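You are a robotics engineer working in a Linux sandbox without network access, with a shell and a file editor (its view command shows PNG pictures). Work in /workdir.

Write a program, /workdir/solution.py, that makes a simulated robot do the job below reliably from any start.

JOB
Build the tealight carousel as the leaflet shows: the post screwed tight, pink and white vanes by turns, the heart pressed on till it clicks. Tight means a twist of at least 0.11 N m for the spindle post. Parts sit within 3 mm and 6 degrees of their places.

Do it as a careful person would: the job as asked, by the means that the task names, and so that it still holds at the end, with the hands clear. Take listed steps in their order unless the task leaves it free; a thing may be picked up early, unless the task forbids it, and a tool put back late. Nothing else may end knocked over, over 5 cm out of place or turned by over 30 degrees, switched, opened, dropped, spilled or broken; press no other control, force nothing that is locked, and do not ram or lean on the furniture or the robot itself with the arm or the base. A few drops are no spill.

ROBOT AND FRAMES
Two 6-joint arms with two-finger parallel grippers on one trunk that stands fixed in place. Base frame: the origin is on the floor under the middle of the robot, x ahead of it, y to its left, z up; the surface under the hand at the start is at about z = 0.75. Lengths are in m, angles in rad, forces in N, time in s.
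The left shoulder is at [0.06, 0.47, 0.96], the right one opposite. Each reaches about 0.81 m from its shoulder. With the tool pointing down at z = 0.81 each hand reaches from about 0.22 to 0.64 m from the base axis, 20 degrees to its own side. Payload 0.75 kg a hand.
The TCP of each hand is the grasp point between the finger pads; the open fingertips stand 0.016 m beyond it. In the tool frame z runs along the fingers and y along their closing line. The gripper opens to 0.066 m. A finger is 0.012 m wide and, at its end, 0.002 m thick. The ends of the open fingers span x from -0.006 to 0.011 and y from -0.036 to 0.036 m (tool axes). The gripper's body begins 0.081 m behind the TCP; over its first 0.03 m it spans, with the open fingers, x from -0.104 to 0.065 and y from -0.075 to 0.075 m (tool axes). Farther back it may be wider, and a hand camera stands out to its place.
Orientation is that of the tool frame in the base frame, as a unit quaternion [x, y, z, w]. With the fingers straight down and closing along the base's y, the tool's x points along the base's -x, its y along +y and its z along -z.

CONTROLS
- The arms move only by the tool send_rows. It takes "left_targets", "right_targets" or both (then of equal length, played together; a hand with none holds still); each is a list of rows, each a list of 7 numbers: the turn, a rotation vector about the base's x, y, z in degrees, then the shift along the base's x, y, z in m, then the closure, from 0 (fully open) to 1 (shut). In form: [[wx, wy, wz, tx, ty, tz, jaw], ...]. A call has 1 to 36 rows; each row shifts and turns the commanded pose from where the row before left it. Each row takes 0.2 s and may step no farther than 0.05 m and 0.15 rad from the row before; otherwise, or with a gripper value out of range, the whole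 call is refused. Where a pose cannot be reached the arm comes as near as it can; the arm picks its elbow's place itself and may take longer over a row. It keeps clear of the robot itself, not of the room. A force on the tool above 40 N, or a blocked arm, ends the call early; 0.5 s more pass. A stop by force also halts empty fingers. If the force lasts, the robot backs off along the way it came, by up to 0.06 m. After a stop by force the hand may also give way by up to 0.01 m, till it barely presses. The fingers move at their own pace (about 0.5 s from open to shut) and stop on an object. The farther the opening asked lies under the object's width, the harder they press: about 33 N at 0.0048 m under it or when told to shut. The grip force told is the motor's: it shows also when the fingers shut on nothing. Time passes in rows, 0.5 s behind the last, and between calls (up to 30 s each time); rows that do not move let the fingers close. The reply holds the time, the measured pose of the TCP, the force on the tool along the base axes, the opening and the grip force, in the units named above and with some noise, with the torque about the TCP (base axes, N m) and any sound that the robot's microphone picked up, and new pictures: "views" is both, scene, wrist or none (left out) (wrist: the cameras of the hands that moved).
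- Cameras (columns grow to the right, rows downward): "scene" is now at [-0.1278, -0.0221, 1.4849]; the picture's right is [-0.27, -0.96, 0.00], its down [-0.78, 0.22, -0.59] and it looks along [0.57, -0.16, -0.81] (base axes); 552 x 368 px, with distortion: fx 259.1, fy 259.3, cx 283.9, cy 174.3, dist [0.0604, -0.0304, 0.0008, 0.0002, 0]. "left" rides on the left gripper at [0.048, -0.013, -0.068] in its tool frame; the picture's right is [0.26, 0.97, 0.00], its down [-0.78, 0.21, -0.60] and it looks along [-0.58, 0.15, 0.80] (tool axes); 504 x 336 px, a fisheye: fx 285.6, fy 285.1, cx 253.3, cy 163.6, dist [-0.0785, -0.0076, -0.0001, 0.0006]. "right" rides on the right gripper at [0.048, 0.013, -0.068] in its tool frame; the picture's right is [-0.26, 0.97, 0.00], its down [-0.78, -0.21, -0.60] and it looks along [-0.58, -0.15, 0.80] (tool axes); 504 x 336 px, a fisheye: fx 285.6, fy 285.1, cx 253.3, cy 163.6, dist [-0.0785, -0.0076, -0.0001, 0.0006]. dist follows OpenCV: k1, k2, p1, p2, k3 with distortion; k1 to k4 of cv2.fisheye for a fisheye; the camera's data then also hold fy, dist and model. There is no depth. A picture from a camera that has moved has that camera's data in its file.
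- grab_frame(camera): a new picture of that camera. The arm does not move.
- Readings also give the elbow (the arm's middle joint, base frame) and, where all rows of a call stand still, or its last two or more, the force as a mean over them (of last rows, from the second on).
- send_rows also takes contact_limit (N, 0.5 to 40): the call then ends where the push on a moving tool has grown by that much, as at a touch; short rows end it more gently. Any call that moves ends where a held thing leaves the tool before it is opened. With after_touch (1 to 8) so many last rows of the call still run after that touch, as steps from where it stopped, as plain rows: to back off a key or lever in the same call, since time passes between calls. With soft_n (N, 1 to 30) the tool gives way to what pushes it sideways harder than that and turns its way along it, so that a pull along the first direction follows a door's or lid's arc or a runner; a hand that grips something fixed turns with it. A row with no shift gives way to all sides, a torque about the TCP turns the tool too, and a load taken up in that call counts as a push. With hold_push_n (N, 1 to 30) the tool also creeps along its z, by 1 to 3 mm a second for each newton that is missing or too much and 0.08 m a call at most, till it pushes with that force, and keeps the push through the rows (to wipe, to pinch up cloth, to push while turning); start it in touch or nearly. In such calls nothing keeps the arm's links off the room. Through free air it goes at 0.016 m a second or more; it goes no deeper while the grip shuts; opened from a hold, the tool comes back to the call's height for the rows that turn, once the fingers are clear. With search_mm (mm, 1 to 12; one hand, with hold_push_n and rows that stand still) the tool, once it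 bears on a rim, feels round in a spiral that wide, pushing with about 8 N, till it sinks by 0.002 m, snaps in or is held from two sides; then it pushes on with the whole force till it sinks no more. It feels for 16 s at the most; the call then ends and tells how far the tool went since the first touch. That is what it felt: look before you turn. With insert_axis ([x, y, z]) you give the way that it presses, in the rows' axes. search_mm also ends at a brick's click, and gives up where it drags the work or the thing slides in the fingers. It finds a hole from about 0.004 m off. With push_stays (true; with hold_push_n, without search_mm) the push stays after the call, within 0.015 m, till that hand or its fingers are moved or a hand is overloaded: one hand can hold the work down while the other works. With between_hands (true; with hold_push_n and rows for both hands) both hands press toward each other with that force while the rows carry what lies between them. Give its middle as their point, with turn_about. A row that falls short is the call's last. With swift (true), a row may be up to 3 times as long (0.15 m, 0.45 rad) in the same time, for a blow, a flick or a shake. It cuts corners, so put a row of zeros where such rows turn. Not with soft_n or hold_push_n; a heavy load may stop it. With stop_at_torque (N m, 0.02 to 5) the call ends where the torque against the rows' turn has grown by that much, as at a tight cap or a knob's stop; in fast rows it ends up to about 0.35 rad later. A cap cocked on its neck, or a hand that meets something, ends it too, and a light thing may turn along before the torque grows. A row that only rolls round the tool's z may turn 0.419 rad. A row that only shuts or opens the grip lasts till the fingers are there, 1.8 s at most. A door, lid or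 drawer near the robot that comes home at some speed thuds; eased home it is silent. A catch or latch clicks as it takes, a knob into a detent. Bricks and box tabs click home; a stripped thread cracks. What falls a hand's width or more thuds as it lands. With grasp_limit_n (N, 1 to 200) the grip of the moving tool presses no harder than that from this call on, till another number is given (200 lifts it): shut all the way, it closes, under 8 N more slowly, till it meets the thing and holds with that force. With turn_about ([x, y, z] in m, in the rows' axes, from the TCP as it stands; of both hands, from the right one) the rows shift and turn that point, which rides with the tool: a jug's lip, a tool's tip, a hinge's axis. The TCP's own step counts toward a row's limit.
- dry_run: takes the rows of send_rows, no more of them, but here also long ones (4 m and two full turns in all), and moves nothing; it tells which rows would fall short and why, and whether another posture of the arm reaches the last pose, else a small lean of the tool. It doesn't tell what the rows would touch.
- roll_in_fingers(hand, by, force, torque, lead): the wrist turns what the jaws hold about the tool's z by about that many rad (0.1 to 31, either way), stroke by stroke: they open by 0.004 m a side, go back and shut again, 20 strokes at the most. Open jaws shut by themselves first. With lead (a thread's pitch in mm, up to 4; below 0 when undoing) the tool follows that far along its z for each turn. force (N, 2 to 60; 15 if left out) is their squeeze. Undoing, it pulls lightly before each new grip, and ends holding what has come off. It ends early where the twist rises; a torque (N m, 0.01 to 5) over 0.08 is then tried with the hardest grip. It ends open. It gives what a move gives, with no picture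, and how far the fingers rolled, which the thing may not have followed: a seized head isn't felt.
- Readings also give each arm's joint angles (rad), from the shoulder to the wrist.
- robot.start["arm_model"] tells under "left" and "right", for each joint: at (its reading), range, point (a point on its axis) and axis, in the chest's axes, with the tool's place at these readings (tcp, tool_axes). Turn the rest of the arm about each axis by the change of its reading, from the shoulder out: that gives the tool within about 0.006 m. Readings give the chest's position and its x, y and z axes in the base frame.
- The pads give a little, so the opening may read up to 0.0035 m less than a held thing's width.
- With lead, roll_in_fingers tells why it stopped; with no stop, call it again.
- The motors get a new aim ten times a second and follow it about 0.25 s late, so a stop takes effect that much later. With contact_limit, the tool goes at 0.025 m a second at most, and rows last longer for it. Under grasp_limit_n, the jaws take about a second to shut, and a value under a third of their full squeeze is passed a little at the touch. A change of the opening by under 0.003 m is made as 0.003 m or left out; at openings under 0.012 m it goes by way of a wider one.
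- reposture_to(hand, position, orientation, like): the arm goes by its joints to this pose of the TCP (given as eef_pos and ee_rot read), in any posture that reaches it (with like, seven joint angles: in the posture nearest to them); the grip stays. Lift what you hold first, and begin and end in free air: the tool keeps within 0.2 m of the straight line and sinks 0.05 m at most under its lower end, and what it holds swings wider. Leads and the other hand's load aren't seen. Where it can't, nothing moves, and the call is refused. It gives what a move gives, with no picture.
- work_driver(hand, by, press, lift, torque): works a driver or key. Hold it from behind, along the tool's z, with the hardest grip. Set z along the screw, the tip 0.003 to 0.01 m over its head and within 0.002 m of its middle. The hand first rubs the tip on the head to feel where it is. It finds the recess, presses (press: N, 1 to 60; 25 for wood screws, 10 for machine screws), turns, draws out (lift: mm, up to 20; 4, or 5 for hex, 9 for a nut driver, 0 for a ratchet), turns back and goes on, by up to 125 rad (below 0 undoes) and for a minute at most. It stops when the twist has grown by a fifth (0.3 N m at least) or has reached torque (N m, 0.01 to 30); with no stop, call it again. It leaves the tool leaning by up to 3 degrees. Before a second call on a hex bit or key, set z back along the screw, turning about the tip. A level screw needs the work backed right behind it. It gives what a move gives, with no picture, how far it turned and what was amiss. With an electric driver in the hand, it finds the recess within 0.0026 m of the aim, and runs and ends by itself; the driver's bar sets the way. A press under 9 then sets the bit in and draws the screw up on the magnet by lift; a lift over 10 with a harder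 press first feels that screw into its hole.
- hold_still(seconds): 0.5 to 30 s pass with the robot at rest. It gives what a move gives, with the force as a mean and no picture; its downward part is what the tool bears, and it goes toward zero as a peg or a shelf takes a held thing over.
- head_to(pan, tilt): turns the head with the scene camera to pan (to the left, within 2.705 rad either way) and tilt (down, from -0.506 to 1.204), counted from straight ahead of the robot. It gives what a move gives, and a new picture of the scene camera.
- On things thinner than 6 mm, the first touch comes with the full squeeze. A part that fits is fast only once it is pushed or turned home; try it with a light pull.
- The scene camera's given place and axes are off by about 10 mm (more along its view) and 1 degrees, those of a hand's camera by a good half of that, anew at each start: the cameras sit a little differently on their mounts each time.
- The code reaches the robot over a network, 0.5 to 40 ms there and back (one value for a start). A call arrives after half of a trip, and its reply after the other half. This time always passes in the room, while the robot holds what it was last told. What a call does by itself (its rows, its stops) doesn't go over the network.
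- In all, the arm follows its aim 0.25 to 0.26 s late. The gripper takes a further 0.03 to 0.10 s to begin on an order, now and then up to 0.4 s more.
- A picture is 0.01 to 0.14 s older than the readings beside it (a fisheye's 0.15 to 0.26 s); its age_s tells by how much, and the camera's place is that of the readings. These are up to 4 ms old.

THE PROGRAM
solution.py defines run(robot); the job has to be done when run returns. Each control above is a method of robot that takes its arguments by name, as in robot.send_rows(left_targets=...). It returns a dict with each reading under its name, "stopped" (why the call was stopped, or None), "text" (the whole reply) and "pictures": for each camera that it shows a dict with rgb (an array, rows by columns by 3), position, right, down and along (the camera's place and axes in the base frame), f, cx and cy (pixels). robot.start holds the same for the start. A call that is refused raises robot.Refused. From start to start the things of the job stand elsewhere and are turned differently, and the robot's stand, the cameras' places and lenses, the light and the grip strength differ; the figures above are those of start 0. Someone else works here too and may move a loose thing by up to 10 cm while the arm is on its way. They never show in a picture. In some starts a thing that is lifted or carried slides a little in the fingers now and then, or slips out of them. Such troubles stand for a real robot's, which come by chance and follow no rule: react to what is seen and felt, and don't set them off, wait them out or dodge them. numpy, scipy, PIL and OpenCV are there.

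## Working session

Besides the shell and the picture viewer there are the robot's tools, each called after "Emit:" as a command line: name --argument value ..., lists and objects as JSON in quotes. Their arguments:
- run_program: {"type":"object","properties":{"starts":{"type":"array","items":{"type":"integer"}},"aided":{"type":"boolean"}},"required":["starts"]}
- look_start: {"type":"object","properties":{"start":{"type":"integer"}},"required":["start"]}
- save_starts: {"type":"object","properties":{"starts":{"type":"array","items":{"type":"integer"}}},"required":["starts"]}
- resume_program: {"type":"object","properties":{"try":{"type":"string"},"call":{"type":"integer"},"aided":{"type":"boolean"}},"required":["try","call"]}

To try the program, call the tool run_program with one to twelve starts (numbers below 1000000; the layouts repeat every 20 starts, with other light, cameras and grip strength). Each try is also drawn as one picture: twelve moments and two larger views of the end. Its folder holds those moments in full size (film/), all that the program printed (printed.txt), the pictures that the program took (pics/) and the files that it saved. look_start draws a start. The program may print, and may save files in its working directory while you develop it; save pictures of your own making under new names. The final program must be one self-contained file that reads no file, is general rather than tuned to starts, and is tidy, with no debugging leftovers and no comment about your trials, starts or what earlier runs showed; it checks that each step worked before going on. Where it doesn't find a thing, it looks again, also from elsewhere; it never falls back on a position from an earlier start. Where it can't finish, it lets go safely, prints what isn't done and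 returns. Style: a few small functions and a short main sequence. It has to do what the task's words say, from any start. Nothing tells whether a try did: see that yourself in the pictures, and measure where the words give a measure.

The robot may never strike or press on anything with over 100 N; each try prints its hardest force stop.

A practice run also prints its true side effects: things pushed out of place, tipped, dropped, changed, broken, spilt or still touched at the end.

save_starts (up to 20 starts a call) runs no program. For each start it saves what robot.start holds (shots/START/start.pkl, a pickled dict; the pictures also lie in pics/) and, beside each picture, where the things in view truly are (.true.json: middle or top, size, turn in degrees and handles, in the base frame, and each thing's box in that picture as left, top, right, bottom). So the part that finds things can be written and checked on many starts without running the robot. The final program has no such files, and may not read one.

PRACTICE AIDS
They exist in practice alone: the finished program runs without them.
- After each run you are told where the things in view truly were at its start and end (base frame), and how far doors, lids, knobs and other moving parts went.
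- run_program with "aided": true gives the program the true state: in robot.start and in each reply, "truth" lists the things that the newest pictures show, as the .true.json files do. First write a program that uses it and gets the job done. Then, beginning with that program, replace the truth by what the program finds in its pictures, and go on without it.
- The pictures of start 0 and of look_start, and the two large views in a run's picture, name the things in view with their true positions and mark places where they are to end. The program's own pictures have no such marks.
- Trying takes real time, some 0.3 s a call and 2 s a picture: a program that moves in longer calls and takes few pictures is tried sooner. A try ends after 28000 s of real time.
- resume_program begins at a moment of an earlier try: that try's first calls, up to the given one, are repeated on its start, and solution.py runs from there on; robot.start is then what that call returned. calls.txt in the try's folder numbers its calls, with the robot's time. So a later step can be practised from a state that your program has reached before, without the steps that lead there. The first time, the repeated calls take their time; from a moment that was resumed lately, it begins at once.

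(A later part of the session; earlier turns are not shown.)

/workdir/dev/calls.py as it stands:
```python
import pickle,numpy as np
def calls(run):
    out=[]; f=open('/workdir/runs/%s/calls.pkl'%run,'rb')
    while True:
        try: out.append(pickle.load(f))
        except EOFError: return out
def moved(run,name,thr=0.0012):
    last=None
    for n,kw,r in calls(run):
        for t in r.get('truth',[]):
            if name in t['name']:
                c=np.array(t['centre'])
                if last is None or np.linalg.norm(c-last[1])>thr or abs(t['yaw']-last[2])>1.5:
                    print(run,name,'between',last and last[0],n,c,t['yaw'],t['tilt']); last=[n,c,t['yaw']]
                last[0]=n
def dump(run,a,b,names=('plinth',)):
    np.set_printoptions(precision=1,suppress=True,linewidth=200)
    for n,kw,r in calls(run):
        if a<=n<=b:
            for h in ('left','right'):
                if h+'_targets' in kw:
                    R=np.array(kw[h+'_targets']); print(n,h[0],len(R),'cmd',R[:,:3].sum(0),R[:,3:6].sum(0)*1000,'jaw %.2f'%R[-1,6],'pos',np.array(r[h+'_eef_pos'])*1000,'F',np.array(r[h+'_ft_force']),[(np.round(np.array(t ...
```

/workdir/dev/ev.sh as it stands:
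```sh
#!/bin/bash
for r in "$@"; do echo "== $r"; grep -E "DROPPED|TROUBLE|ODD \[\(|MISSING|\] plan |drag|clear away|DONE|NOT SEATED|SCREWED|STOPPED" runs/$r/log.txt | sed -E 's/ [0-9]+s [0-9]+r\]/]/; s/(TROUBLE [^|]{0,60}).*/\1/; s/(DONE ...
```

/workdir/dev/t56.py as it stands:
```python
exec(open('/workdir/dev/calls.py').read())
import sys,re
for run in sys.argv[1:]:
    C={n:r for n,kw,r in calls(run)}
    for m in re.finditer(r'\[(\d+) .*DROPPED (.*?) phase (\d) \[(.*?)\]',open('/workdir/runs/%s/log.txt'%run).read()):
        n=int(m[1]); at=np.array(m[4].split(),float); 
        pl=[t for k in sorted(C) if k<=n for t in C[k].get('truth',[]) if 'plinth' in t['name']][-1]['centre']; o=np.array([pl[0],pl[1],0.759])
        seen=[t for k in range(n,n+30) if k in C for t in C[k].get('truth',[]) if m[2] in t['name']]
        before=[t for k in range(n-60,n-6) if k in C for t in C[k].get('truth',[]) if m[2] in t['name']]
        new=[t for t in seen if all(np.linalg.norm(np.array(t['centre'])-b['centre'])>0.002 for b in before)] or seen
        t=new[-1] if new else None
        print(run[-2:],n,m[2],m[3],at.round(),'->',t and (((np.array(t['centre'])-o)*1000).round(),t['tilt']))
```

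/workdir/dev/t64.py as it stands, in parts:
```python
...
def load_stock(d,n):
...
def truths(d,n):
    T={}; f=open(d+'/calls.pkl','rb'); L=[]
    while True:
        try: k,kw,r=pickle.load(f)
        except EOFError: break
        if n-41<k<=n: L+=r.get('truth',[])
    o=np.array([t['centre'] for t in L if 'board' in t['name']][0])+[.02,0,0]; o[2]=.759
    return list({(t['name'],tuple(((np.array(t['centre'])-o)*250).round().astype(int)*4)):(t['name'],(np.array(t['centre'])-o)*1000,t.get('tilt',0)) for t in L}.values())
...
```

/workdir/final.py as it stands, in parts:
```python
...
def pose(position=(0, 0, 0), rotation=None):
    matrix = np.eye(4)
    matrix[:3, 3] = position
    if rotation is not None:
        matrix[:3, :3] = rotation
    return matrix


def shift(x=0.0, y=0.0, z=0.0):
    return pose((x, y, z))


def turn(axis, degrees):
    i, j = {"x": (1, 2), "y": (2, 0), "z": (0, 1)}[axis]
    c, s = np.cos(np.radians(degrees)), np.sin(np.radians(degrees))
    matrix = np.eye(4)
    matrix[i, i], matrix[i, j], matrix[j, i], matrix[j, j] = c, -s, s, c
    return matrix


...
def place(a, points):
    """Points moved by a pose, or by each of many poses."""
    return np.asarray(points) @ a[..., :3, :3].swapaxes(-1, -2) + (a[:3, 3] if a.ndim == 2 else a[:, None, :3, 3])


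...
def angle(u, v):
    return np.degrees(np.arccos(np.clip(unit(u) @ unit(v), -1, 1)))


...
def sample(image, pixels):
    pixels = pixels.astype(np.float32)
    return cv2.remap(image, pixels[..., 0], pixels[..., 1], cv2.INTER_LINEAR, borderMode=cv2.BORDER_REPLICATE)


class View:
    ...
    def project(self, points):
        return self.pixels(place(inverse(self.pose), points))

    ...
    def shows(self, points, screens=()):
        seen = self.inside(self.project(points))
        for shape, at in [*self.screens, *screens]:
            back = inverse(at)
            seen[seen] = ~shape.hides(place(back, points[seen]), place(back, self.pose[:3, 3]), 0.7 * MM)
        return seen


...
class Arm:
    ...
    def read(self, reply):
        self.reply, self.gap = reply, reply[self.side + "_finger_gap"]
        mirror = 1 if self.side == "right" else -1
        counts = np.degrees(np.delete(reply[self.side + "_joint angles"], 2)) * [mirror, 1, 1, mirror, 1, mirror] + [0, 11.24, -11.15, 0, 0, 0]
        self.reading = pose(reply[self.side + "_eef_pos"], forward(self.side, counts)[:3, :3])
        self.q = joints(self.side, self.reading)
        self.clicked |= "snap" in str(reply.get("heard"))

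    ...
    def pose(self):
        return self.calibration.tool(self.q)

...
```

```bash
cd /workdir; dev/ev.sh 042_start92 042_start93 042_start94 042_start95 042_start97 | grep -v "DONE\|plan .* True" | cut -c1-150; python dev/t56.py 042_start92 042_start93 042_start94 042_start95 042_start97 2>&1 | cut -c1-200 | head -40
```

```text
== 042_start92
[41] ODD [('tealight', [-197.0, -98.0, 10.0], 29)]
[70] NOT SEATED tealight 
[87] NOT SEATED tealight 
[102] NOT SEATED tealight 
[370] SCREWED
[408] plan pink vane left False 16 0 [-69.85 232.45 20.62] 0 [-97.02 213.3 12.84] -38
[455] DROPPED pink vane phase 2 [-80.11 122.56 101.99] gap 0.0
[496] plan pink vane left False 51 0 [-35.11 94.07 8.56] -71 [-146.17 288.18 7.28] -74
[522] plan pink vane left False 37 0 [-146.19 287. 7.6 ] -74 [ 62.98 293.3 12.84] -38
[578] plan pink vane right False 9 0 [ -69.68 -169.83 21. ] -1 [ 56.44 -296.22 12.84] -38
[734] STOPPED stopped in row 3 (right hand): it sank and bears again, or is held from two sides; the commanded pose is now the mea
[743] plan white vane right False 32 0 [ -22.93 -232.5 8. ] -74 [ -42.49 -334.13 13.74] -50
[792] DROPPED white vane phase 2 [ -1.27 -138.06 190.54] gap 0.0
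[831] plan white vane right False 22 0 [ 1.48 -170.23 14.7 ] 169 [-123.43 -164.71 13.59] 170
[854] plan white vane right False 57 0 [-123.92 -164.77 14. ] 169 [ -14.17 -354.86 8.04] -100
[877] plan white vane right False 35 0 [ -12.28 -354.24 7.48] -74 [ 86.71 -288.61 12.84] -38
[930] STOPPED stopped in row 3 (right hand): it sank and bears again, or is held from two sides; the commanded pose is now the mea
[937] plan white vane left False 35 0 [-18.02 177.41 7.44] -74 [ 65.54 241.22 12.84] -38
[1031] plan white vane left False 45 0 [-36.27 289.84 7.86] -73 [102.49 334.13 13.74] -50
[1103] STOPPED stopped in row 3 (left hand): it sank and bears again, or is held from two sides; the commanded pose is now the mea
[1109] plan heart right False 40 0 [-145.13 -305.86 6.5 ] 90 [-148.32 -309.43 9.14] 94
[1149] DROPPED heart phase 3 [ 2.02 1.03 188.22] gap 0.0
== 042_start93
[41] ODD [('tealight', [-206.0, -44.0, 8.0], 16), ('tealight', [-200.0, 134.0, 9.0], 20), ('tealight', [-203.0, -183.0, 8.0], 18)]
[152] plan tealight right False 84 0 [-199.07 -182.96 -3.31] 18 [-130. -80. 0.] 0
[182] TROUBLE the tealight is not where it should be Traceback (most recen
[255] clear away white vane right [-82.3 140.26 12.92] [ 81.47 -178.54 7.28]
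[503] SCREWED
[532] plan pink vane left False 35 0 [-97.06 222.99 7.07] -74 [-97.02 333.3 12.84] -38
[590] plan pink vane right False 47 0 [-107.01 -348.69 7.53] -73 [ 5.81 -288.29 13.74] -50
[613] plan pink vane right False 35 0 [ 13.26 -288.62 7.27] -73 [ 5.81 -288.29 13.74] -50
[696] plan pink vane right False 11 0 [ -70. -170.34 21.11] 0 [-137.37 -285.21 12.84] -38
[776] plan white vane right False 34 0 [ 80.39 -176.81 7.7 ] -74 [-156.44 -343.78 12.84] -38
[831] DROPPED white vane phase 3 [-40.36 -37.89 173.49] gap 0.0
[870] plan white vane right False 57 0 [-134.15 -41.68 14.02] 171 [-165.06 118.05 8.04] -100
[895] plan white vane left False 35 0 [-163.53 115.94 8.74] -74 [-97.02 333.3 12.84] -38
[948] DROPPED white vane phase 3 [-37.3 45.04 158.12] gap 0.0
[988] plan white vane left False 22 12 [-50.72 163.78 12.84] 132 [-124.1 84.59 13.59] 170
[1016] plan white vane right False 57 0 [-125.61 83.38 13.81] 169 [-101.89 -341.04 8.04] -100
[1040] plan white vane right False 37 0 [-104.27 -341.46 7.31] -74 [-125.03 -284.79 12.84] -38
[1106] STOPPED stopped in row 3 (right hand): it sank and bears again, or is held from two sides; the commanded pose is now the me
[1115] plan white vane left False 45 0 [ 20.74 310.22 7.74] -73 [-94.64 122.17 13.74] -50
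[1194] plan white vane right False 37 0 [-120.81 -243.4 7.93] -73 [-125.03 -284.79 12.84] -38
== 042_start94
[41] ODD [('tealight', [-198.0, -59.0, 9.0], 25), ('tealight', [-200.0, 96.0, 9.0], 20)]
[349] SCREWED
[386] plan pink vane right False 48 0 [ -46.19 -117.51 7.63] -75 [-110.53 -349.92 7.28] -74
[409] plan pink vane right False 37 0 [-110.36 -349.89 6.97] -74 [-103.56 -296.22 12.84] -38
[524] plan pink vane left False 16 0 [-70.16 232.68 22.05] 0 [-158.01 341.91 12.84] -38
[597] plan white vane left False 38 -12 [ 15.39 119.1 8.39] -73 [-134.32 284.56 7.28] -74
[625] plan white vane left False 37 0 [-135.54 283.43 7.6 ] -74 [-97.02 333.3 12.84] -38
[688] STOPPED stopped in row 3 (left hand): it sank and bears again, or is held from two sides; the commanded pose is now the meas
[697] plan white vane left False 34 0 [ 30.43 324.41 8.82] -73 [-163.81 331.01 12.84] -38
[789] plan white vane right False 32 0 [ -16.08 -220.43 13.71] -38 [-165.36 -322.17 13.74] -50
[849] DROPPED white vane phase 2 [-39.41 -70.76 196.43] gap 0.0
[890] clear away white vane right [ 25.48 -62.87 23.97] [ -96.39 -330.16 8.04]
[911] DROPPED white vane phase 3 [-128. -317.86 22.68] gap 0.0008
[967] plan white vane left False 36 0 [-156.3 -56.13 8.06] -73 [-97.02 333.3 12.84] -38
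[1036] plan heart right False 38 0 [ 147.97 -125.18 6.63] 89 [-122.77 -299.87 9.14] 94
[1076] DROPPED heart phase 2 [ -53.77 -163.35 170.69] gap 0.0
== 042_start95
[41] ODD [('tealight', [-204.0, -121.0, 7.0], 17)]
[64] DROPPED post phase 3 [ 0.7 0.01 119.67] gap 0.005
[182] ODD [('heart', [-145.0, -185.0, 7.0], 88), ('tealight', [-205.0, -122.0, 7.0], 16)]
[182] MISSING ['post']
[182] TROUBLE a post is missing Traceback (most recent call last): 
[257] ODD [('tealight', [-205.0, -121.0, 8.0], 14), ('post', [-1.0, -0.0, 98.0], 0)]
[443] SCREWED
[479] plan pink vane right False 37 0 [ -7.49 -337.37 7.5 ] -75 [-125.03 -284.79 12.84] -38
[525] DROPPED pink vane phase 2 [-50.72 -29.25 181.95] gap 0.0
[566] ODD [('tealight', [-206.0, -121.0, 7.0], 16), ('tealight', [-93.0, 39.0, 183.0], 25)]
[566] plan pink vane right False 11 0 [ -70.75 -170.61 22.59] 0 [-137.37 -285.21 12.84] -38
[611] DROPPED pink vane phase 2 [ -62.18 -200.81 111.21] gap 0.0
[650] ODD [('tealight', [-205.0, -121.0, 8.0], 15), ('tealight', [1.0, 91.0, 158.0], 43)]
[650] plan pink vane right False 65 0 [-209.21 -66.12 10.58] 116 [-163.85 -331.96 13.59] 170
[675] plan pink vane right False 57 0 [-165.97 -330.35 13.57] 169 [-162.28 -93.82 8.04] -100
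[700] plan pink vane right False 13 0 [-162.69 -92.4 24.14] 0 [-101.99 -101.91 12.84] -38
[732] plan pink vane right False 11 12 [-101.87 -97.77 12.02] -48 [-102.61 -102.85 12.15] -26
[785] DROPPED pink vane phase 2 [-55.12 30.9 187.7 ] gap 0.0
[823] ODD [('tealight', [-206.0, -121.0, 8.0], 13)]
[823] plan pink vane left False 61 0 [-171.94 62.68 14.54] 169 [-163.62 332.6 13.59] 170
[849] plan pink vane left False 57 0 [-163.5 332.52 13.86] 170 [-104.4 344.03 8.04] -100
[873] plan pink vane left False 37 0 [-103.85 343.68 7.44] -74 [-94.46 321.22 12.84] -38
[937] plan pink vane left False 11 0 [-70.04 232.04 21.27] 0 [-137.37 354.79 12.84] -38
[1026] drag pink vane right [ -64.03 -193.86 27.24] [-46.79 -37.56 0. ] 20.0
[1036] dragged [ 2.96 -2.45 5.12] [-3.6 -0.4 -0.9]
[1041] TROUBLE the pink vane has not stayed where it was put ne 
[1081] ODD [('tealight', [-206.0, -122.0, 7.0], 15)]
[1081] drag pink vane right [ -64.24 -193.38 27.05] [-46.89 -37.44 0. ] 20.0
[1089] dragged [ 4.38 -2.15 6.28] [-4.9 -1.9 -1.4]
[1094] TROUBLE the pink vane has not stayed where it was put ne 
== 042_start97
[41] ODD [('tealight', [-197.0, -117.0, 10.0], 26)]
[41] clear away post left [ 89.9 151.08 1.15] [110. 320. 0.]
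[60] DROPPED post phase 2 [108.13 296.97 104.24] gap 0.005
[100] ODD [('tealight', [-198.0, -117.0, 10.0], 25)]
[100] clear away heart left [104.73 20.49 8.74] [-150.83 -203.67 9.14]
[292] SCREWED
[338] plan pink vane right False 10 0 [ -69.85 -169.82 21.43] 0 [-136.29 -284.89 12.15] -26
[379] DROPPED pink vane phase 2 [-47.49 -31.4 221.02] gap 0.0
[420] ODD [('tealight', [-199.0, -117.0, 9.0], 22)]
[420] plan pink vane right False 23 0 [-114.36 -71.42 15.9 ] 143 [-123.43 -284.71 13.59] 170
[448] plan pink vane right False 58 0 [-122.33 -283.3 13.81] 170 [-125.83 -285.14 8.04] -100
[472] plan pink vane right False 37 0 [-129.15 -286.52 7.19] -74 [-137.37 -285.21 12.84] -38
[522] STOPPED stopped in row 3 (right hand): it sank and bears again, or is held from two sides; the commanded pose is now the mea
[531] plan pink vane right False 10 0 [ -69.92 -294.04 21.58] 0 [-137.37 -285.21 12.84] -38
[605] plan pink vane left False 35 0 [ 45.7 230.85 7.72] -74 [102.98 333.3 12.84] -38
[668] DROPPED pink vane phase 2 [ 8.88 127.38 128.39] gap 0.0
[708] ODD [('tealight', [-201.0, -118.0, 8.0], 20)]
[708] plan pink vane left False 51 0 [ 38.38 106.17 7.33] -75 [-134.32 284.56 7.28] -74
[732] plan pink vane left False 37 0 [-133.75 285.18 7.33] -74 [136.44 343.78 12.84] -38
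[757] plan pink vane left False 33 0 [143.4 340.31 7.84] -73 [135.7 344.39 13.74] -50
[797] DROPPED pink vane phase 1 [111.19 318.17 59.27] gap 0.0
[835] ODD [('tealight', [-201.0, -118.0, 9.0], 19)]
[835] plan pink vane left False 48 0 [158.31 340.14 1.56] -107 [-134.32 284.56 7.28] -74
[863] plan pink vane left False 37 0 [-133.77 283.98 7.25] -74 [-97.02 333.3 12.84] -38
[920] plan heart right False 42 0 [-149.04 -204.77 9.49] 93 [-111.68 -210.57 9.14] 94
[924] TROUBLE the heart is not where it should be ^^^^^^^^^^^^^^^^^^^^^^^^
[964] ODD [('tealight', [-199.0, -118.0, 2.0], 159)]
[964] plan heart right False 38 0 [-135.87 -93.87 9.42] 94 [-111.68 -210.57 9.14] 94
[1005] DROPPED heart phase 2 [ -0.94 -6.79 245.45] gap 0.0
[1046] ODD [('tealight', [-202.0, -118.0, 8.0], 20)]
[1046] plan heart right False 53 0 [ 64.21 -157.33 10.14] 94 [ -69.17 -116.33 9.14] 94
[1089] DROPPED heart phase 2 [-26.2 -67.41 185.37] gap 0.0
[1129] ODD [('tealight', [-202.0, -117.0, 8.0], 18)]
[1129] plan heart right False 45 0 [-104.54 -134.48 9.57] 94 [-111.68 -170.57 9.14] 94
92 455 pink vane 2 [-80. 123. 102.] -> (array([-71.,  95.,  11.]), 71)
92 792 white vane 2 [  -1. -138.  191.] -> (array([   9., -208.,   12.]), 170)
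92 1149 heart 3 [  2.   1. 188.] -> (array([127., -62.,   8.]), 95)
93 831 white vane 3 [-40. -38. 173.] -> (array([-170.,  -50.,   12.]), 171)
93 948 white vane 3 [-37.  45. 158.] -> (array([-17., 170.,  11.]), 132)
94 849 white vane 2 [-39. -71. 196.] -> (array([  25., -100.,   18.]), 73)
94 911 white vane 3 [-128. -318.   23.] -> (array([-130.,  -81.,   11.]), 75)
94 1076 heart 2 [ -54. -163.  171.] -> (array([ -11., -154.,    8.]), 95)
95 64 post 3 [  1.   0. 120.] -> (array([ 0.,  0., 98.]), 0)
95 525 pink vane 2 [-51. -29. 182.] -> (array([-171.,  -60.,   12.]), 114)
95 611 pink vane 2 [ -62. -201.  111.] -> (array([ -77., -208.,   11.]), 9)
95 785 pink vane 2 [-55.  31. 188.] -> (array([-135.,   77.,   12.]), 170)
97 60 post 2 [108. 297. 104.] -> (array([107., 297.,  69.]), 0)
97 379 pink vane 2 [-47. -31. 221.] -> (array([-146.,  -88.,   11.]), 143)
97 668 pink vane 2 [  9. 127. 128.] -> (array([  3., 118.,  12.]), 77)
97 797 pink vane 1 [111. 318.  59.] -> (array([138., 311.,  15.]), 108)
97 1005 heart 2 [ -1.  -7. 245.] -> (array([  48., -142.,    8.]), 95)
97 1089 heart 2 [-26. -67. 185.] -> (array([ -86., -126.,    8.]), 95)
```

```bash
cd /workdir; cat dev/t64.py; sed -n 60,156p src/b_shapes.py; grep -n "def draw" -A25 dev/lib.py
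```

```text
"""offline finder on stock pickles: run n"""
exec(open('/workdir/dev/wrap.py').read())
import sys
note=lambda *a:0
PICS={}
def load_stock(d,n):
    V,known,found,tr=pickle.load(open('%s/stock_%d.pkl'%(d,n),'rb')); out=[]
    J=PICS.setdefault(d,{}) or PICS[d].update({f:json.load(open(f)) for f in glob.glob(d+'/pics/*t.json')}) or PICS[d]
    parts=[]
    for name,at,f in known: parts.append(Part(KINDS[name],at)); parts[-1].fitted=f
    for key,at,hands in V:
        for f,j in J.items():
            if np.allclose(j['position'],key[0],atol=2e-4):
                rgb=cv2.imread(f[:-4]+'png')[...,::-1].copy()
                if int(rgb.sum())==key[1]: out.append(View(dict(j,rgb=rgb),at,[(hand_shape(g),a) for g,a in hands]+[(p.shape,p.pose) for p in parts if p.fitted])); break
    return out,parts,found
def truths(d,n):
    T={}; f=open(d+'/calls.pkl','rb'); L=[]
    while True:
        try: k,kw,r=pickle.load(f)
        except EOFError: break
        if n-41<k<=n: L+=r.get('truth',[])
    o=np.array([t['centre'] for t in L if 'board' in t['name']][0])+[.02,0,0]; o[2]=.759
    return list({(t['name'],tuple(((np.array(t['centre'])-o)*250).round().astype(int)*4)):(t['name'],(np.array(t['centre'])-o)*1000,t.get('tilt',0)) for t in L}.values())
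if __name__=='__main__' and len(sys.argv)>1:
  for a in sys.argv[1:]:
    d,n=a.split(':'); d='/workdir/runs/'+d; n=int(n); views,known,old=load_stock(d,n); t=time.time()
    found=find_parts(views,known); T=truths(d,n); print(a,len(views),'views known',len(known),'old',len(old),'new',len(found),'%.0fs'%(time.time()-t))
    for p in found:
        c=min((t for t in T if p.kind.name in t[0]),key=lambda t:np.linalg.norm(t[1]-p.middle*1000),default=(0,np.zeros(3),0)); e=np.linalg.norm(c[1]-p.middle*1000); tilt=angle(p.pose[:3,2],UP)
        if e>9 or abs(tilt-c[2])>8 or not any(np.linalg.norm(at[:3,3]-p.pose[:3,3])<.006 for k,at in old) : print('   ',p.kind.name,(p.middle*1000).round(),'tilt %.0f sup %.2f'%(tilt,p.found[1].support),'| true',c[1].round(),c[2])
        u, v = (np.arange(count)[:, None] * step % 1 for step in (0.75488, 0.56984))
        u, v = np.where(u + v > 1, 1 - u, u), np.where(u + v > 1, 1 - v, v)
        return self.colour, a[faces] + u * (b - a)[faces] + v * (c - a)[faces], hull.equations[faces, :3] * hull.area / count

    def distance(self, points):
        return (points @ self.normals.T - self.extent).max(-1)


class Shape:
    def __init__(self, *pieces):
        self.pieces = pieces
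        self.bodies = [piece for piece in pieces if piece.kind in ("solid", "wall")]
        self.solids = [piece for piece in pieces if piece.kind == "solid"]
        for name in ("points", "tangent", "first", "second", "corners"):
            setattr(self, name, np.concatenate([getattr(piece, name) for piece in pieces]))
        self.colour = np.concatenate([[piece.colour or ""] * len(piece.points) for piece in pieces])
        self.marks = np.concatenate([[piece.kind == "mark"] * len(piece.points) for piece in pieces])
        self.middle = (self.corners.min(0) + self.corners.max(0)) / 2
        self.radius = np.linalg.norm(self.corners - self.middle, axis=1).max()

    @cached_property
    def skin(self):
        return [piece.skin() for piece in self.solids if piece.colour not in (None, "any")]

    def outline(self, eye):
        """The edge points that stand out against something of another colour."""
        first, second = (np.einsum("ij,ij->i", normal, eye - self.points) > 0 for normal in (self.first, self.second))
        seen = np.flatnonzero(np.where(self.marks, first, first != second) & (self.colour != ""))
        for solid in self.solids:
            alike = (self.colour[seen] == solid.colour) & ~self.marks[seen]
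            seen = seen[~solid.crossed(self.points[seen] + (self.points[seen] - eye) * alike[:, None], eye, -0.05 * MM)]
        return seen

    def hides(self, points, eye, margin):
        return np.any([solid.crossed(points, eye, margin) for solid in self.solids], 0)


def clearance(a, a_pose, b, b_pose, enough):
    """The gap between two shapes, up to enough; below zero where they overlap."""
    to_b = inverse(b_pose) @ a_pose
    if np.linalg.norm(place(to_b, a.middle) - b.middle) > a.radius + b.radius + enough:
        return enough
    middles, radii = place(to_b, [p.middle for p in a.bodies]), np.array([p.radius for p in a.bodies])
    for other in b.bodies:
        for k in np.flatnonzero(other.distance(middles) - radii < enough):
            own = a.bodies[k]
            enough = min(enough, other.distance(place(to_b, own.points)).min(), own.distance(place(inverse(to_b), other.points)).min())
    return enough


def vane_shape(colour):
    half = np.array([(26, 4), (40.3, 17), (68, 20.8), (76, 12)])
    return Shape(Piece(box(-3.5, 3.5, -3.5, 3.5), -13, 0, "beige"), Piece(box(-4.2, 27.7, -4.8, 4.8), 0, 12.6, colour),
                 Piece(np.r_[half * [1, -1], half[::-1]], -0.9, 0.9, colour, shift(z=6.4 * MM) @ turn("x", 28)))


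@lru_cache(None)
def hand_shape(gap_mm):
    """The gripper in its tool frame. Only the fingers' edges are looked for."""
    pieces = [Piece(box(-30, 28, -75, 75), -110, -72, spacing=6), Piece(box(-40, 38, -36, 36), -140, -76, spacing=6),
              Piece(box(36, 63, -26, 26), -102, -70, spacing=6), Piece(box(-111, -40, -23, 23), -145, -95, spacing=6),
              Piece(box(-32, 30, -36, 36), -230, -140, spacing=10)]
    for sign in (1, -1):
        def section(x0, x1, y0, y1):
            return box(x0, x1, *sorted((sign * (gap_mm / 2 + y0), sign * (gap_mm / 2 + y1))))

        pieces += [Piece(section(-21.3, 19.3, 5.3, 25.7), -40, 14.9, "dark", top=section(-1.55, 8.3, -0.15, 1.75)),
                   Piece(section(-29, 33, 6, 32), -66, -39, spacing=4, top=section(-22, 24, 5, 29))]
    return Shape(*pieces)


RINGS = [turn("z", 45 + 90 * k) @ shift(54 * MM, 0, 16 * MM) for k in range(4)]
BLOCKS = [shift(-70 * MM, y * MM) for y in (-294, -232, -170, 170, 232, 294)]
SOCKETS = [turn("z", 60 * k) @ shift(21 * MM, 0, 18 * MM) for k in range(6)]
STANDS = [Piece(box(-w, w, -w, w), 0, 20, "beige", at, kind) for at in BLOCKS for w, kind in ((12.3, "solid"), (3.75, "mark"))]
BOARD = Shape(Piece(box(-190, 150, -380, 380), -0.02, 0, "teal", kind="wall", spacing=8), *STANDS)
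PLINTH = Shape(Piece(circle(84, 64), 0, 15, "grey", spacing=4), Piece(circle(83, 64), 15, 16, "grey", spacing=4),
               Piece(circle(11), 16, 20.3, "gold"), Piece(circle(4, 16), 20.3, 32.3, "gold"),
               *[Piece(circle(r), 0, 6.4, "gold", at, kind) for at in RINGS for r, kind in ((22.6, "wall"), (20, "bore"))])
KIT = Shape(*BOARD.pieces, *PLINTH.pieces)
TEALIGHT = Shape(Piece(circle(18.9, 48), 0, 15.9, spacing=4), Piece(circle(18.7, 48), 15.9, 16, "wax", spacing=2.5), Piece(circle(0.8, 4), 16, 23))
WAX = Shape(Piece(circle(18.0, 64), 15.15, 15.25, "rosy"))
CUP = Shape(Piece(circle(18.6, 48), 0, 0.1, "grey", spacing=2.5))
POST = Shape(Piece(circle(11.8), 0, 15.3, "gold"), Piece(circle(6.7), 15.3, 76.7, "gold"), Piece(circle(12.1), 76.7, 95.4, "gold"),
             Piece(circle(2.8, 16), 95.4, 137, "any"))
HUB = Shape(Piece(circle(33, 6, 30), 0, 18, "brown"), Piece(circle(3.5, 16), 0, 18, "brown", kind="mark"),
            *[Piece(box(-3.82, 3.82, -3.82, 3.82), -18, 0, "brown", at, "mark") for at in SOCKETS])
HEART = Shape(Piece(circle(7.9, 24), 0, 18, "gold"),
              *[Piece(outline, -6.2, 6.2, "red", turn("x", 90)) for outline in (
                  circle(7.3, 24) + [7.6, 35.1], circle(7.3, 24) + [-7.6, 35.1], [(0, 18.3), (12.3, 29.1), (0, 35.1), (-12.3, 29.1)])])
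CAROUSEL = Shape(Piece(circle(14, 8), 20, 160, spacing=6), Piece(circle(100, 20), 128, 157, spacing=8))
FOREARM_SHAPE = Shape(Piece(circle(34, 6), 0, 310, spacing=20))
VANES = {colour: vane_shape(colour) for colour in ("pink", "white")}
ROOM = Shape(Piece(box(-190, 150, -380, 380), -30, -2, spacing=100), Piece(box(-400, 500, -600, 600), -200, -11, spacing=200),
             Piece(box(235, 400, -280, 280), -9, 275, spacing=30))
FIXTURES = Shape(*ROOM.pieces, *STANDS)
TRUNK = Shape(Piece(box(-100, 165, -600, 600), 600, 855, spacing=200))
5:def draw(view, items, scale=3, crop=None, screens=(), centre=None, flip=True, gamma=1.0):
6-    im = cv2.resize((255*(view.rgb/255)**gamma).astype(np.uint8)[..., ::-1], None, fx=scale, fy=scale, interpolation=cv2.INTER_CUBIC)
7-    allp=[]
8-    for k,(shape, at) in enumerate(items):
9-        seen = shape.outline((inverse(at) @ view.pose)[:3, 3]); P=place(at, shape.points[seen]); allp.append(view.project(P))
10-        px = view.project(P[view.shows(P,screens)]) if len(P) else []
11-        for p in (np.array(px) + 0.5) * scale - 0.5:
12-            cv2.circle(im, tuple(int(x) for x in (p * 16).round()), 14, [(0,255,0),(0,0,255),(255,0,0),(0,255,255)][k%4 if len(items)<5 else 0], -1, cv2.LINE_AA, 4)
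13-    if crop:
14-        c=(allp[0].min(0)+allp[0].max(0))/2*scale if centre is None else view.project(np.array(centre))*scale
15-        im=cv2.getRectSubPix(im,crop,(float(c[0]),float(c[1])))
16-    return np.ascontiguousarray(im[::-1,::-1]) if flip and view.fisheye else im
17-def cam(p): return pose(p['position'],Rotation.from_matrix(np.c_[p['right'],p['down'],p['along']]).as_matrix())
18-def rd(r,h): return pose(r[h+'_eef_pos'],Rotation.from_quat(r[h+'_ee_rot']).as_matrix())
```

```bash
cd /workdir; cat src/c_vision.py; sed -n 1,60p src/b_shapes.py; ls runs/042_start*/stock_*.pkl | wc -l; ls runs/03[89]_start*/stock_*.pkl 2>/dev/null | wc -l
```

```text
# ---------------------------------------------------------------- pictures

def colour_maps(rgb):
    """How much each pixel looks like each material."""
    r, g, b = cv2.split(cv2.GaussianBlur(rgb, (0, 0), 0.7))
    total = r + g + b + 30
    red, yellow, light = (r - g) / total, (g - b) / total, (r + g + b) / 3
    neutral = 1 - ramp(np.hypot(red, yellow), 0.04, 0.08)
    return dict(
        pink=ramp(red, 0.04, 0.12) * ramp(-yellow, -0.01, 0.02),
        red=ramp(red, 0.17, 0.27) * ramp(-yellow, -0.03, 0.0),
        wax=ramp(light, 110, 150) * ramp(-yellow, -0.03, -0.005) * ramp(-red, -0.14, -0.1) * ramp(red, -0.05, -0.02),
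        rosy=ramp(red + 0.08 * ramp(light, 205, 250), 0.005, 0.06) * ramp(-red, -0.19, -0.15) * ramp(-yellow, -0.04, -0.02) * ramp(light, 80, 120),
        gold=ramp(yellow, 0.06, 0.14),
        beige=ramp(yellow, 0.02, 0.06) * ramp(red, -0.04, 0.0),
        brown=ramp(0.85 * red - yellow, -0.003, 0.012) * ramp(yellow, 0.0, 0.03) * ramp(-light, -200, -160),
        white=neutral * ramp(light, 60, 110),
        grey=ramp(red, -0.09, -0.05),
        teal=ramp(-red, 0.04, 0.09),
        dark=neutral * ramp(-light, -130, -90),
        any=np.ones_like(r))


def sample(image, pixels):
    pixels = pixels.astype(np.float32)
    return cv2.remap(image, pixels[..., 0], pixels[..., 1], cv2.INTER_LINEAR, borderMode=cv2.BORDER_REPLICATE)


class View:
    """A picture, the pose of its camera and the things (shape, pose) that may stand in the way."""

    def __init__(self, picture, at, screens=()):
        self.rgb = picture["rgb"].astype(np.float32)
        self.maps = colour_maps(self.rgb)
        self.focal = np.array([picture["f"], picture["fy"]])
        self.centre = np.array([picture["cx"], picture["cy"]])
        self.lens, self.fisheye = picture["dist"], picture["model"] == "fisheye"
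        self.pose, self.screens = at, list(screens)

    def pixels(self, local):
        """Where points given in the camera's frame appear."""
        off = np.maximum(np.hypot(local[..., 0], local[..., 1]), 1e-9)
        theta = np.minimum(np.arctan2(off, local[..., 2]), 1.5 if self.fisheye else 1.0)
        r, terms = (theta, self.lens[:4]) if self.fisheye else (np.tan(theta), self.lens[:2])
        return self.centre + self.focal * local[..., :2] * (r * np.polyval(np.r_[terms[::-1], 1], r * r) / off)[..., None]

    def project(self, points):
        return self.pixels(place(inverse(self.pose), points))

    def inside(self, pixels):
        framed = np.all((pixels > 3) & (pixels < np.array(self.rgb.shape[1::-1]) - 4), -1)
        return framed & (np.linalg.norm((pixels - self.centre) / self.focal, axis=-1) < 0.97)

    def evidence(self, colour, points):
        """From 1 where the picture has that colour at the points to -1 where it has another; 0 where it cannot tell."""
        pixels = self.project(points)
        return (2 * sample(self.maps[colour], pixels) - 1) * (1 - sample(self.maps["dark"], pixels)) * self.inside(pixels)

    def shows(self, points, screens=()):
        seen = self.inside(self.project(points))
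        for shape, at in [*self.screens, *screens]:
            back = inverse(at)
            seen[seen] = ~shape.hides(place(back, points[seen]), place(back, self.pose[:3, 3]), 0.7 * MM)
        return seen


def find_edges(view, shape, at, seen, reach):
    """Looks across the expected edges for the real ones: their pixels, normals (shorter at close range) and weights."""
    local = inverse(view.pose) @ at
    points, marks = shape.points[seen], shape.marks[seen, None]
    pixels = view.pixels(place(local, points))
    along = view.pixels(place(local, points + 1e-4 * shape.tangent[seen])) - pixels
    outward = view.pixels(place(local, points + 1e-4 * (shape.first[seen] * ~marks + shape.second[seen]))) - pixels
    normal = unit(along[:, ::-1] * [1, -1])
    normal *= np.sign(np.einsum("ij,ij->i", normal, outward) + 1e-12)[:, None]
    offsets = np.arange(-reach - 3, reach + 4)
    lines = pixels[:, None] + offsets[:, None] * normal[:, None]
    rgb, member = sample(view.rgb, lines), np.zeros(lines.shape[:2], np.float32)
    for colour in set(shape.colour[seen]):
        rows = shape.colour[seen] == colour
        member[rows] = sample(view.maps[colour], lines[rows])
        if colour == "rosy":
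            rgb[rows] = 60 * member[rows, :, None]

    def moved(values, by):
        return values[:, 3 + by:4 + by + 2 * reach]

    step = moved(rgb, -1) - moved(rgb, 1) + 0.5 * (moved(rgb, -2) - moved(rgb, 2))
    contrast = np.linalg.norm(step, axis=2)
    peak = (contrast >= np.roll(contrast, 1, 1)) & (contrast >= np.roll(contrast, -1, 1))
    within, without = np.maximum(moved(member, -2), moved(member, -3)), np.minimum(moved(member, 2), moved(member, 3))
    score = within * np.where(marks, step.sum(2) > 0, 1 - 0.85 * without) * np.minimum(contrast, 150) * peak
    best = np.argmax(score * np.exp(-0.5 * (offsets[3:-3] / (0.8 * reach)) ** 2), 1)
    rows = np.arange(len(seen))
    window = rgb[rows[:, None], best[:, None] + np.arange(1, 6)]
    slope = np.maximum(np.einsum("ijk,ik->ij", window[:, :-1] - window[:, 1:], unit(step[rows, best])), 0) ** 1.5
    offset = best - reach + slope @ [-1.5, -0.5, 0.5, 1.5] / (slope.sum(1) + 1e-6)
    closeness = np.maximum(0.14 / np.linalg.norm(place(local, points), axis=1), 1)
    return pixels + offset[:, None] * normal, normal / closeness[:, None], ramp(score[rows, best], 12, 50)


Fit = namedtuple("Fit", "pose doubt support count")


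def fit(views, shape, guess, doubt, reaches=(8, 5, 3, 2), screens=()):
    """Lays the shape's edges on those in the pictures. doubt is the covariance of the guess."""
    at, stiffness = guess, np.linalg.inv(doubt)
    for reach in reaches:
        found = []
        for view in views:
            seen = shape.outline((inverse(at) @ view.pose)[:3, 3])
            seen = seen[view.shows(place(at, shape.points[seen]), screens)]
            if len(seen) > 3:
                found.append((view, shape.points[seen], *find_edges(view, shape, at, seen, reach)))
        if not found:
            return Fit(guess, doubt, 0.0, 0)

        def misses(trial):
            return np.concatenate([np.einsum("ij,ij->i", v.project(place(trial, p)) - pixels, n) for v, p, pixels, n, _ in found])

        weight = np.concatenate([f[4] for f in found])
        share = np.concatenate([np.full(len(f[4]), 1 / (0.5 + f[4].sum() / 150)) for f in found])
        miss = misses(at)
        slopes = np.array([misses(nudged(at, 1e-5 * axis)) - miss for axis in np.eye(6)]).T / 1e-5
        for scale in np.maximum(0.5, reach / np.array([2, 4, 8, 16])):
            trust = weight * share / (1 + (miss / scale) ** 2) / max(1, scale) ** 2
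            information = slopes.T @ (slopes * trust[:, None]) + stiffness
            at = nudged(at, -np.linalg.solve(information, slopes.T @ (trust * miss) + stiffness @ difference(at, guess)))
            miss = misses(at)
    return Fit(at, np.linalg.inv(information), np.mean(weight * (np.abs(miss) < 1.2)), len(miss))


def coverage(views, shape, poses):
    """How many pixels of its own colours the shape covers in each of the poses, less those of other colours."""
    total = np.zeros(len(poses))
    for colour, spots, areas in shape.skin:
        points, facing = place(poses, spots), areas @ poses[:, :3, :3].swapaxes(1, 2)
        for view in views:
            sight = view.pose[:3, 3] - points
            size = np.maximum(np.einsum("ijk,ijk->ij", facing, sight), 0) / np.einsum("ijk,ijk->ij", sight, sight) ** 1.5
            total += (view.evidence(colour, points) * size).sum(1) * view.focal.prod()
    return total


def spread(mm, degrees):
    """The covariance of a pose that is known to about so many mm and degrees."""
    return np.diag(np.r_[np.broadcast_to(mm, 3) * MM, np.radians(np.broadcast_to(degrees, 3))] ** 2)


def camera_of(picture):
    return pose(picture["position"], Rotation.from_matrix(np.c_[picture["right"], picture["down"], picture["along"]]).as_matrix())


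# ---------------------------------------------------------------- shapes (outlines in mm, results in m)

def circle(radius, sides=32, phase=0.0):
    a = np.radians(phase) + np.arange(sides) * 2 * np.pi / sides
    return radius * np.c_[np.cos(a), np.sin(a)]


def box(x0, x1, y0, y1):
    return np.array([[x0, y0], [x1, y0], [x1, y1], [x0, y1]], float)


class Piece:
    """A convex body between two outlines, with points along its edges.

    A "solid" hides what is behind it, a "wall" does not, a "bore" is a wall seen from within
    and a "mark" is the rim of a hole in a top face. Edges without a colour are not looked for.
    """

    def __init__(self, outline, low, high, colour=None, at=np.eye(4), kind="solid", spacing=1.5, top=None):
        order = -1 if kind in ("bore", "mark") else 1
        lower, upper = (np.c_[ring, np.full(len(ring), z)][::order] for ring, z in ((outline, low), (outline if top is None else top, high)))
        sides = unit(np.cross(np.roll(upper, -1, 0) - lower, upper - np.roll(lower, -1, 0)))
        rows = []
        for i, side in enumerate(sides):
            edges = [(upper[i], upper[i + 1 - len(sides)], UP, side)]
            if kind != "mark":
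                edges += [(lower[i], lower[i + 1 - len(sides)], -UP, side), (lower[i], upper[i], sides[i - 1], side)]
            for start, end, first, second in edges:
                count = max(1, round(np.linalg.norm(end - start) / spacing))
                rows += [(start + (end - start) * (k + 0.5) / count, unit(end - start), first, second) for k in range(count)]
        rows = np.array(rows)
        self.points = place(at, rows[:, 0] * MM)
        self.tangent, self.first, self.second = (rows[:, k] @ at[:3, :3].T for k in (1, 2, 3))
        self.corners = place(at, np.r_[lower, upper] * MM)
        self.normals = np.r_[sides, [UP, -UP]] @ at[:3, :3].T
        self.extent = (self.normals @ self.corners.T).max(1)
        self.middle = self.corners.mean(0)
        self.radius = np.linalg.norm(self.corners - self.middle, axis=1).max()
        self.colour, self.kind = colour, kind

    def crossed(self, points, eye, margin):
        """Which of the lines from the points to the eye pass through the body."""
        aside = np.sum((self.middle - eye) ** 2) - (unit(points - eye) @ (self.middle - eye)) ** 2
        near = np.flatnonzero((aside < (self.radius + 2 * abs(margin)) ** 2) & (self.distance(eye) > 12 * MM))
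        depth = self.extent + margin - points[near] @ self.normals.T
        rate = (eye - points[near]) @ self.normals.T
        t = depth / np.where(np.abs(rate) < 1e-9, 1e-9, rate)
        hit = np.zeros(len(points), bool)
        hit[near] = np.where(rate < 0, t, 0).max(1) < np.where(rate < 0, 1, t).min(1)
        return hit

    def skin(self, area=25 * MM ** 2):
        """The colour, points spread evenly over the surface, and their normals scaled to the area that each stands for."""
        hull = ConvexHull(self.corners)
        a, b, c = self.corners[hull.simplices].swapaxes(0, 1)
        count = int(hull.area / area) + 1
        faces = np.searchsorted(np.cumsum(np.linalg.norm(np.cross(b - a, c - a), axis=1) / 2), (np.arange(count) + 0.5) * hull.area / count)
        u, v = (np.arange(count)[:, None] * step % 1 for step in (0.75488, 0.56984))
106
123
```

```bash
cd /workdir; export OMP_NUM_THREADS=1; sed -i 's/^    if crop:$/    if crop:\n        if not len(allp[0]): allp[0]=view.project(items[0][1][None,:3,3])/' dev/lib.py
cat > dev/t67.py <<'EOF'
exec(open('/workdir/dev/t64.py').read().split("if __name__")[0])
import glob
for f in sorted(glob.glob('/workdir/runs/0[34][0-9]_start*/stock_*.pkl')):
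    d=os.path.dirname(f); n=int(f.split('_')[-1][:-4])
    V,known,found,tr=pickle.load(open(f,'rb'))
    T=[at for k,at in found if k=='tealight' and at[2,2]<0.98]
    if not T or len(V)>20: continue
    views,known,old=load_stock(d,n)
    try: TR=truths(d,n)
    except Exception as e: continue
    for at in T:
        if at[2,2]<0: at=at@shift(z=16*MM)@turn('x',180)
        mid=place(at,[0,0,.008])*1000
        c=min((t for t in TR if 'tealight' in t[0]),key=lambda t:np.linalg.norm(t[1]-mid),default=(0,np.zeros(3),0))
        vs=[v for v in views if v.shows(np.array([mid/1000+15*MM*UP]))[0]]
        vs=sorted(vs,key=lambda v:np.linalg.norm((v.pose[:3,3]-mid/1000)[:2]))[:5]
        face=place(at,np.c_[np.mgrid[-9:10,-9:10].reshape(2,-1).T,np.full(361,16)]*MM)
        vs=[v for v in vs if angle(v.pose[:3,3]-at[:3,3],at[:3,2])<55]
        sh=[sample(v.rgb,v.project(face)[None])[0] for v in vs]
        print(d[-10:],n,mid.round(),'tilt %d low %.0f'%(angle(at[:3,2],UP),1000*place(at,TEALIGHT.corners[:96])[:,2].min()),'| err %.0f true %d'%(np.linalg.norm(c[1]-mid),c[2]),'wick',np.round([s.sum(1).min()/np.median(s.sum(1)) for s in sh],2),'r-g',np.round([np.median(s[:,0]-s[:,1]) for s in sh]).astype(int),flush=True)
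EOF
timeout 550 python dev/t67.py 2>&1 | sed 's/  */ /g' | awk '{k=$1" "$3" "$4; if (c[$1]++<5) print}' | cut -c1-170 | head -70
```

```text
38_start68 152 [-201. 68. 5.] tilt 19 low -9 | err 3 true 19 wick [0.85 0.83] r-g [54 43]
38_start68 152 [ -71. -109. 14.] tilt 19 low 1 | err 3 true 158 wick [0.95 0.98 0.95 0.95] r-g [-2 4 3 -4]
38_start68 330 [ -71. -109. 14.] tilt 19 low -0 | err 3 true 158 wick [0.97 0.98 0.96 0.93 0.95] r-g [-1 15 5 -4 -3]
38_start68 376 [ -72. -109. 14.] tilt 20 low 0 | err 3 true 158 wick [0.92 0.98 0.92 0.96 0.97] r-g [-4 14 -4 29 8]
38_start68 41 [-205. -19. 4.] tilt 15 low -9 | err 3 true 17 wick [0.81 0.86 0.79 0.79] r-g [33 45 40 28]
38_start71 41 [-202. 66. 5.] tilt 17 low -8 | err 3 true 19 wick [0.98 0.77 0.91 0.86] r-g [43 44 50 56]
38_start72 139 [-194. -97. 7.] tilt 29 low -9 | err 4 true 30 wick [0.97 0.91] r-g [50 43]
38_start72 41 [-194. -97. 7.] tilt 29 low -9 | err 3 true 30 wick [0.96 0.73 0.96] r-g [44 43 54]
38_start72 82 [-195. -97. 6.] tilt 29 low -10 | err 4 true 30 wick [0.86 0.9 0.97] r-g [44 45 56]
38_start73 41 [-205. -44. 4.] tilt 16 low -9 | err 3 true 17 wick [0.69 0.87 0.83 0.67 0.68] r-g [44 54 45 27 47]
38_start73 41 [-199. 134. 6.] tilt 21 low -9 | err 2 true 22 wick [0.86 0.87 0.75] r-g [48 46 45]
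38_start73 41 [-202. -183. 4.] tilt 19 low -10 | err 4 true 19 wick [0.93 0.77 0.68 0.89] r-g [59 29 54 54]
42_start86 416 [-70. -59. 19.] tilt 41 low 1 | err 2 true 48 wick [0.97 0.96 0.91 0.83] r-g [58 55 57 54]
42_start86 560 [-69. -59. 19.] tilt 47 low 0 | err 2 true 48 wick [0.91 0.92 0.77 0.86] r-g [59 42 62 53]
42_start86 560 [-35. -12. 31.] tilt 19 low 18 | err 3 true 20 wick [0.71 0.74] r-g [13 7]
42_start87 100 [-92. 37. 16.] tilt 29 low -0 | err 3 true 31 wick [0.96 0.76 0.71 0.76 0.66] r-g [27 35 35 39 15]
42_start87 161 [-92. 38. 17.] tilt 28 low 1 | err 2 true 31 wick [0.65 0.8 0.85 0.17 0.72] r-g [23 8 48 23 45]
42_start87 161 [-41. -39. 12.] tilt 14 low -1 | err 81 true 90 wick [0.93 0.82 0.78 0.91 0.91] r-g [0 0 5 0 0]
42_start87 275 [-91. 38. 16.] tilt 29 low -0 | err 4 true 31 wick [0.88 0.83 0.75] r-g [50 47 16]
42_start87 393 [-92. 38. 16.] tilt 30 low -0 | err 3 true 31 wick [0.8 0.21 0.55 0.7 0.62] r-g [20 48 22 14 30]
42_start88 141 [-202. 67. 5.] tilt 17 low -8 | err 3 true 19 wick [0.92 0.8 ] r-g [52 5]
42_start88 141 [-205. -19. 6.] tilt 17 low -8 | err 2 true 17 wick [0.72 0.8 ] r-g [ 1 54]
42_start88 203 [-205. -20. 4.] tilt 16 low -9 | err 3 true 17 wick [0.13 0.95 0.78] r-g [48 50 1]
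42_start88 203 [-202. 67. 5.] tilt 19 low -9 | err 4 true 19 wick [0.93 0.77 0.95 0.75] r-g [37 24 35 11]
42_start88 203 [-37. 36. 30.] tilt 15 low 17 | err 2 true 16 wick [0.83 0.62 0.7 0.73 0.77] r-g [ 0 42 34 6 5]
42_start89 103 [39. 39. 29.] tilt 15 low 16 | err 2 true 14 wick [0.81 0.77 0.82 0.79 0.73] r-g [ 7 9 10 2 0]
42_start89 304 [-63. -66. 19.] tilt 45 low -1 | err 3 true 46 wick [0.94 0.97 0.94 0.78 0.9 ] r-g [58 53 54 48 55]
42_start90 104 [-39. 40. 30.] tilt 15 low 17 | err 2 true 14 wick [0.82 0.78 0.2 0.75 0.83] r-g [12 37 14 20 21]
42_start90 104 [-38. -39. 6.] tilt 13 low -6 | err 82 true 14 wick [0.88 0.85 0.82 0.86 0.89] r-g [ 0 12 0 12 0]
42_start91 41 [-202. 66. 5.] tilt 17 low -9 | err 4 true 19 wick [0.89 0.72 0.71 0.81 0.84] r-g [42 44 23 41 48]
42_start92 41 [-195. -98. 7.] tilt 29 low -9 | err 3 true 30 wick [0.94 0.88 0.73] r-g [33 35 47]
42_start93 41 [-205. -44. 4.] tilt 16 low -9 | err 3 true 17 wick [0.75 0.83 0.89 0.76 0.8 ] r-g [41 24 19 38 43]
42_start93 41 [-199. 134. 6.] tilt 20 low -8 | err 2 true 22 wick [0.97 0.87 0.77 0.8 ] r-g [16 19 20 42]
42_start93 41 [-202. -183. 4.] tilt 18 low -9 | err 4 true 19 wick [0.91 0.76 0.81] r-g [51 41 46]
42_start94 41 [-197. -59. 6.] tilt 25 low -9 | err 3 true 25 wick [0.8 0.67 0.91 0.74] r-g [23 51 47 29]
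42_start94 41 [-199. 96. 6.] tilt 20 low -8 | err 2 true 22 wick [0.95 0.73 0.89 0.84 0.72] r-g [25 35 30 39 15]
42_start95 104 [-204. -121. 4.] tilt 16 low -9 | err 3 true 18 wick [0.94 0.86 0.91 0.76] r-g [37 45 46 34]
42_start95 1081 [-205. -122. 4.] tilt 15 low -9 | err 3 true 17 wick [0.79 0.88] r-g [42 47]
42_start95 220 [-204. -121. 4.] tilt 14 low -8 | err 3 true 18 wick [0.95 0.78] r-g [37 32]
42_start95 41 [-203. -121. 4.] tilt 17 low -9 | err 3 true 18 wick [0.95 0.77 0.89 0.81] r-g [38 33 60 40]
42_start95 566 [-205. -121. 4.] tilt 16 low -9 | err 3 true 17 wick [0.94 0.86 0.79 0.76] r-g [40 44 34 34]
42_start96 128 [-198. -151. 5.] tilt 22 low -10 | err 4 true 23 wick [0.74 0.79 0.87] r-g [51 47 59]
42_start96 188 [-199. -150. 5.] tilt 19 low -9 | err 4 true 23 wick [0.95 0.66 0.22] r-g [47 36 39]
42_start96 308 [-198. -151. 6.] tilt 21 low -9 | err 3 true 23 wick [0.95 0.62 0.72] r-g [47 48 41]
42_start96 41 [-198. -151. 5.] tilt 21 low -9 | err 4 true 23 wick [0.9 0.69 0.75 0.92] r-g [49 39 45 55]
42_start96 426 [-200. -151. 5.] tilt 21 low -10 | err 4 true 23 wick [0.38] r-g [40]
42_start97 100 [-196. -117. 7.] tilt 25 low -9 | err 3 true 27 wick [0.85 0.94 0.7 ] r-g [74 48 73]
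42_start97 1046 [-201. -118. 5.] tilt 20 low -9 | err 3 true 20 wick [0.77 0.98 0.57 0.99] r-g [52 63 53 41]
42_start97 1129 [-201. -117. 5.] tilt 18 low -9 | err 3 true 20 wick [0.74 0.55 0.66] r-g [71 62 67]
42_start97 41 [-196. -117. 7.] tilt 26 low -9 | err 3 true 27 wick [0.85 0.75 0.89] r-g [72 66 50]
42_start97 420 [-198. -117. 6.] tilt 22 low -9 | err 4 true 23 wick [0.7 0.95 0.92 0.59] r-g [48 70 43 59]
```

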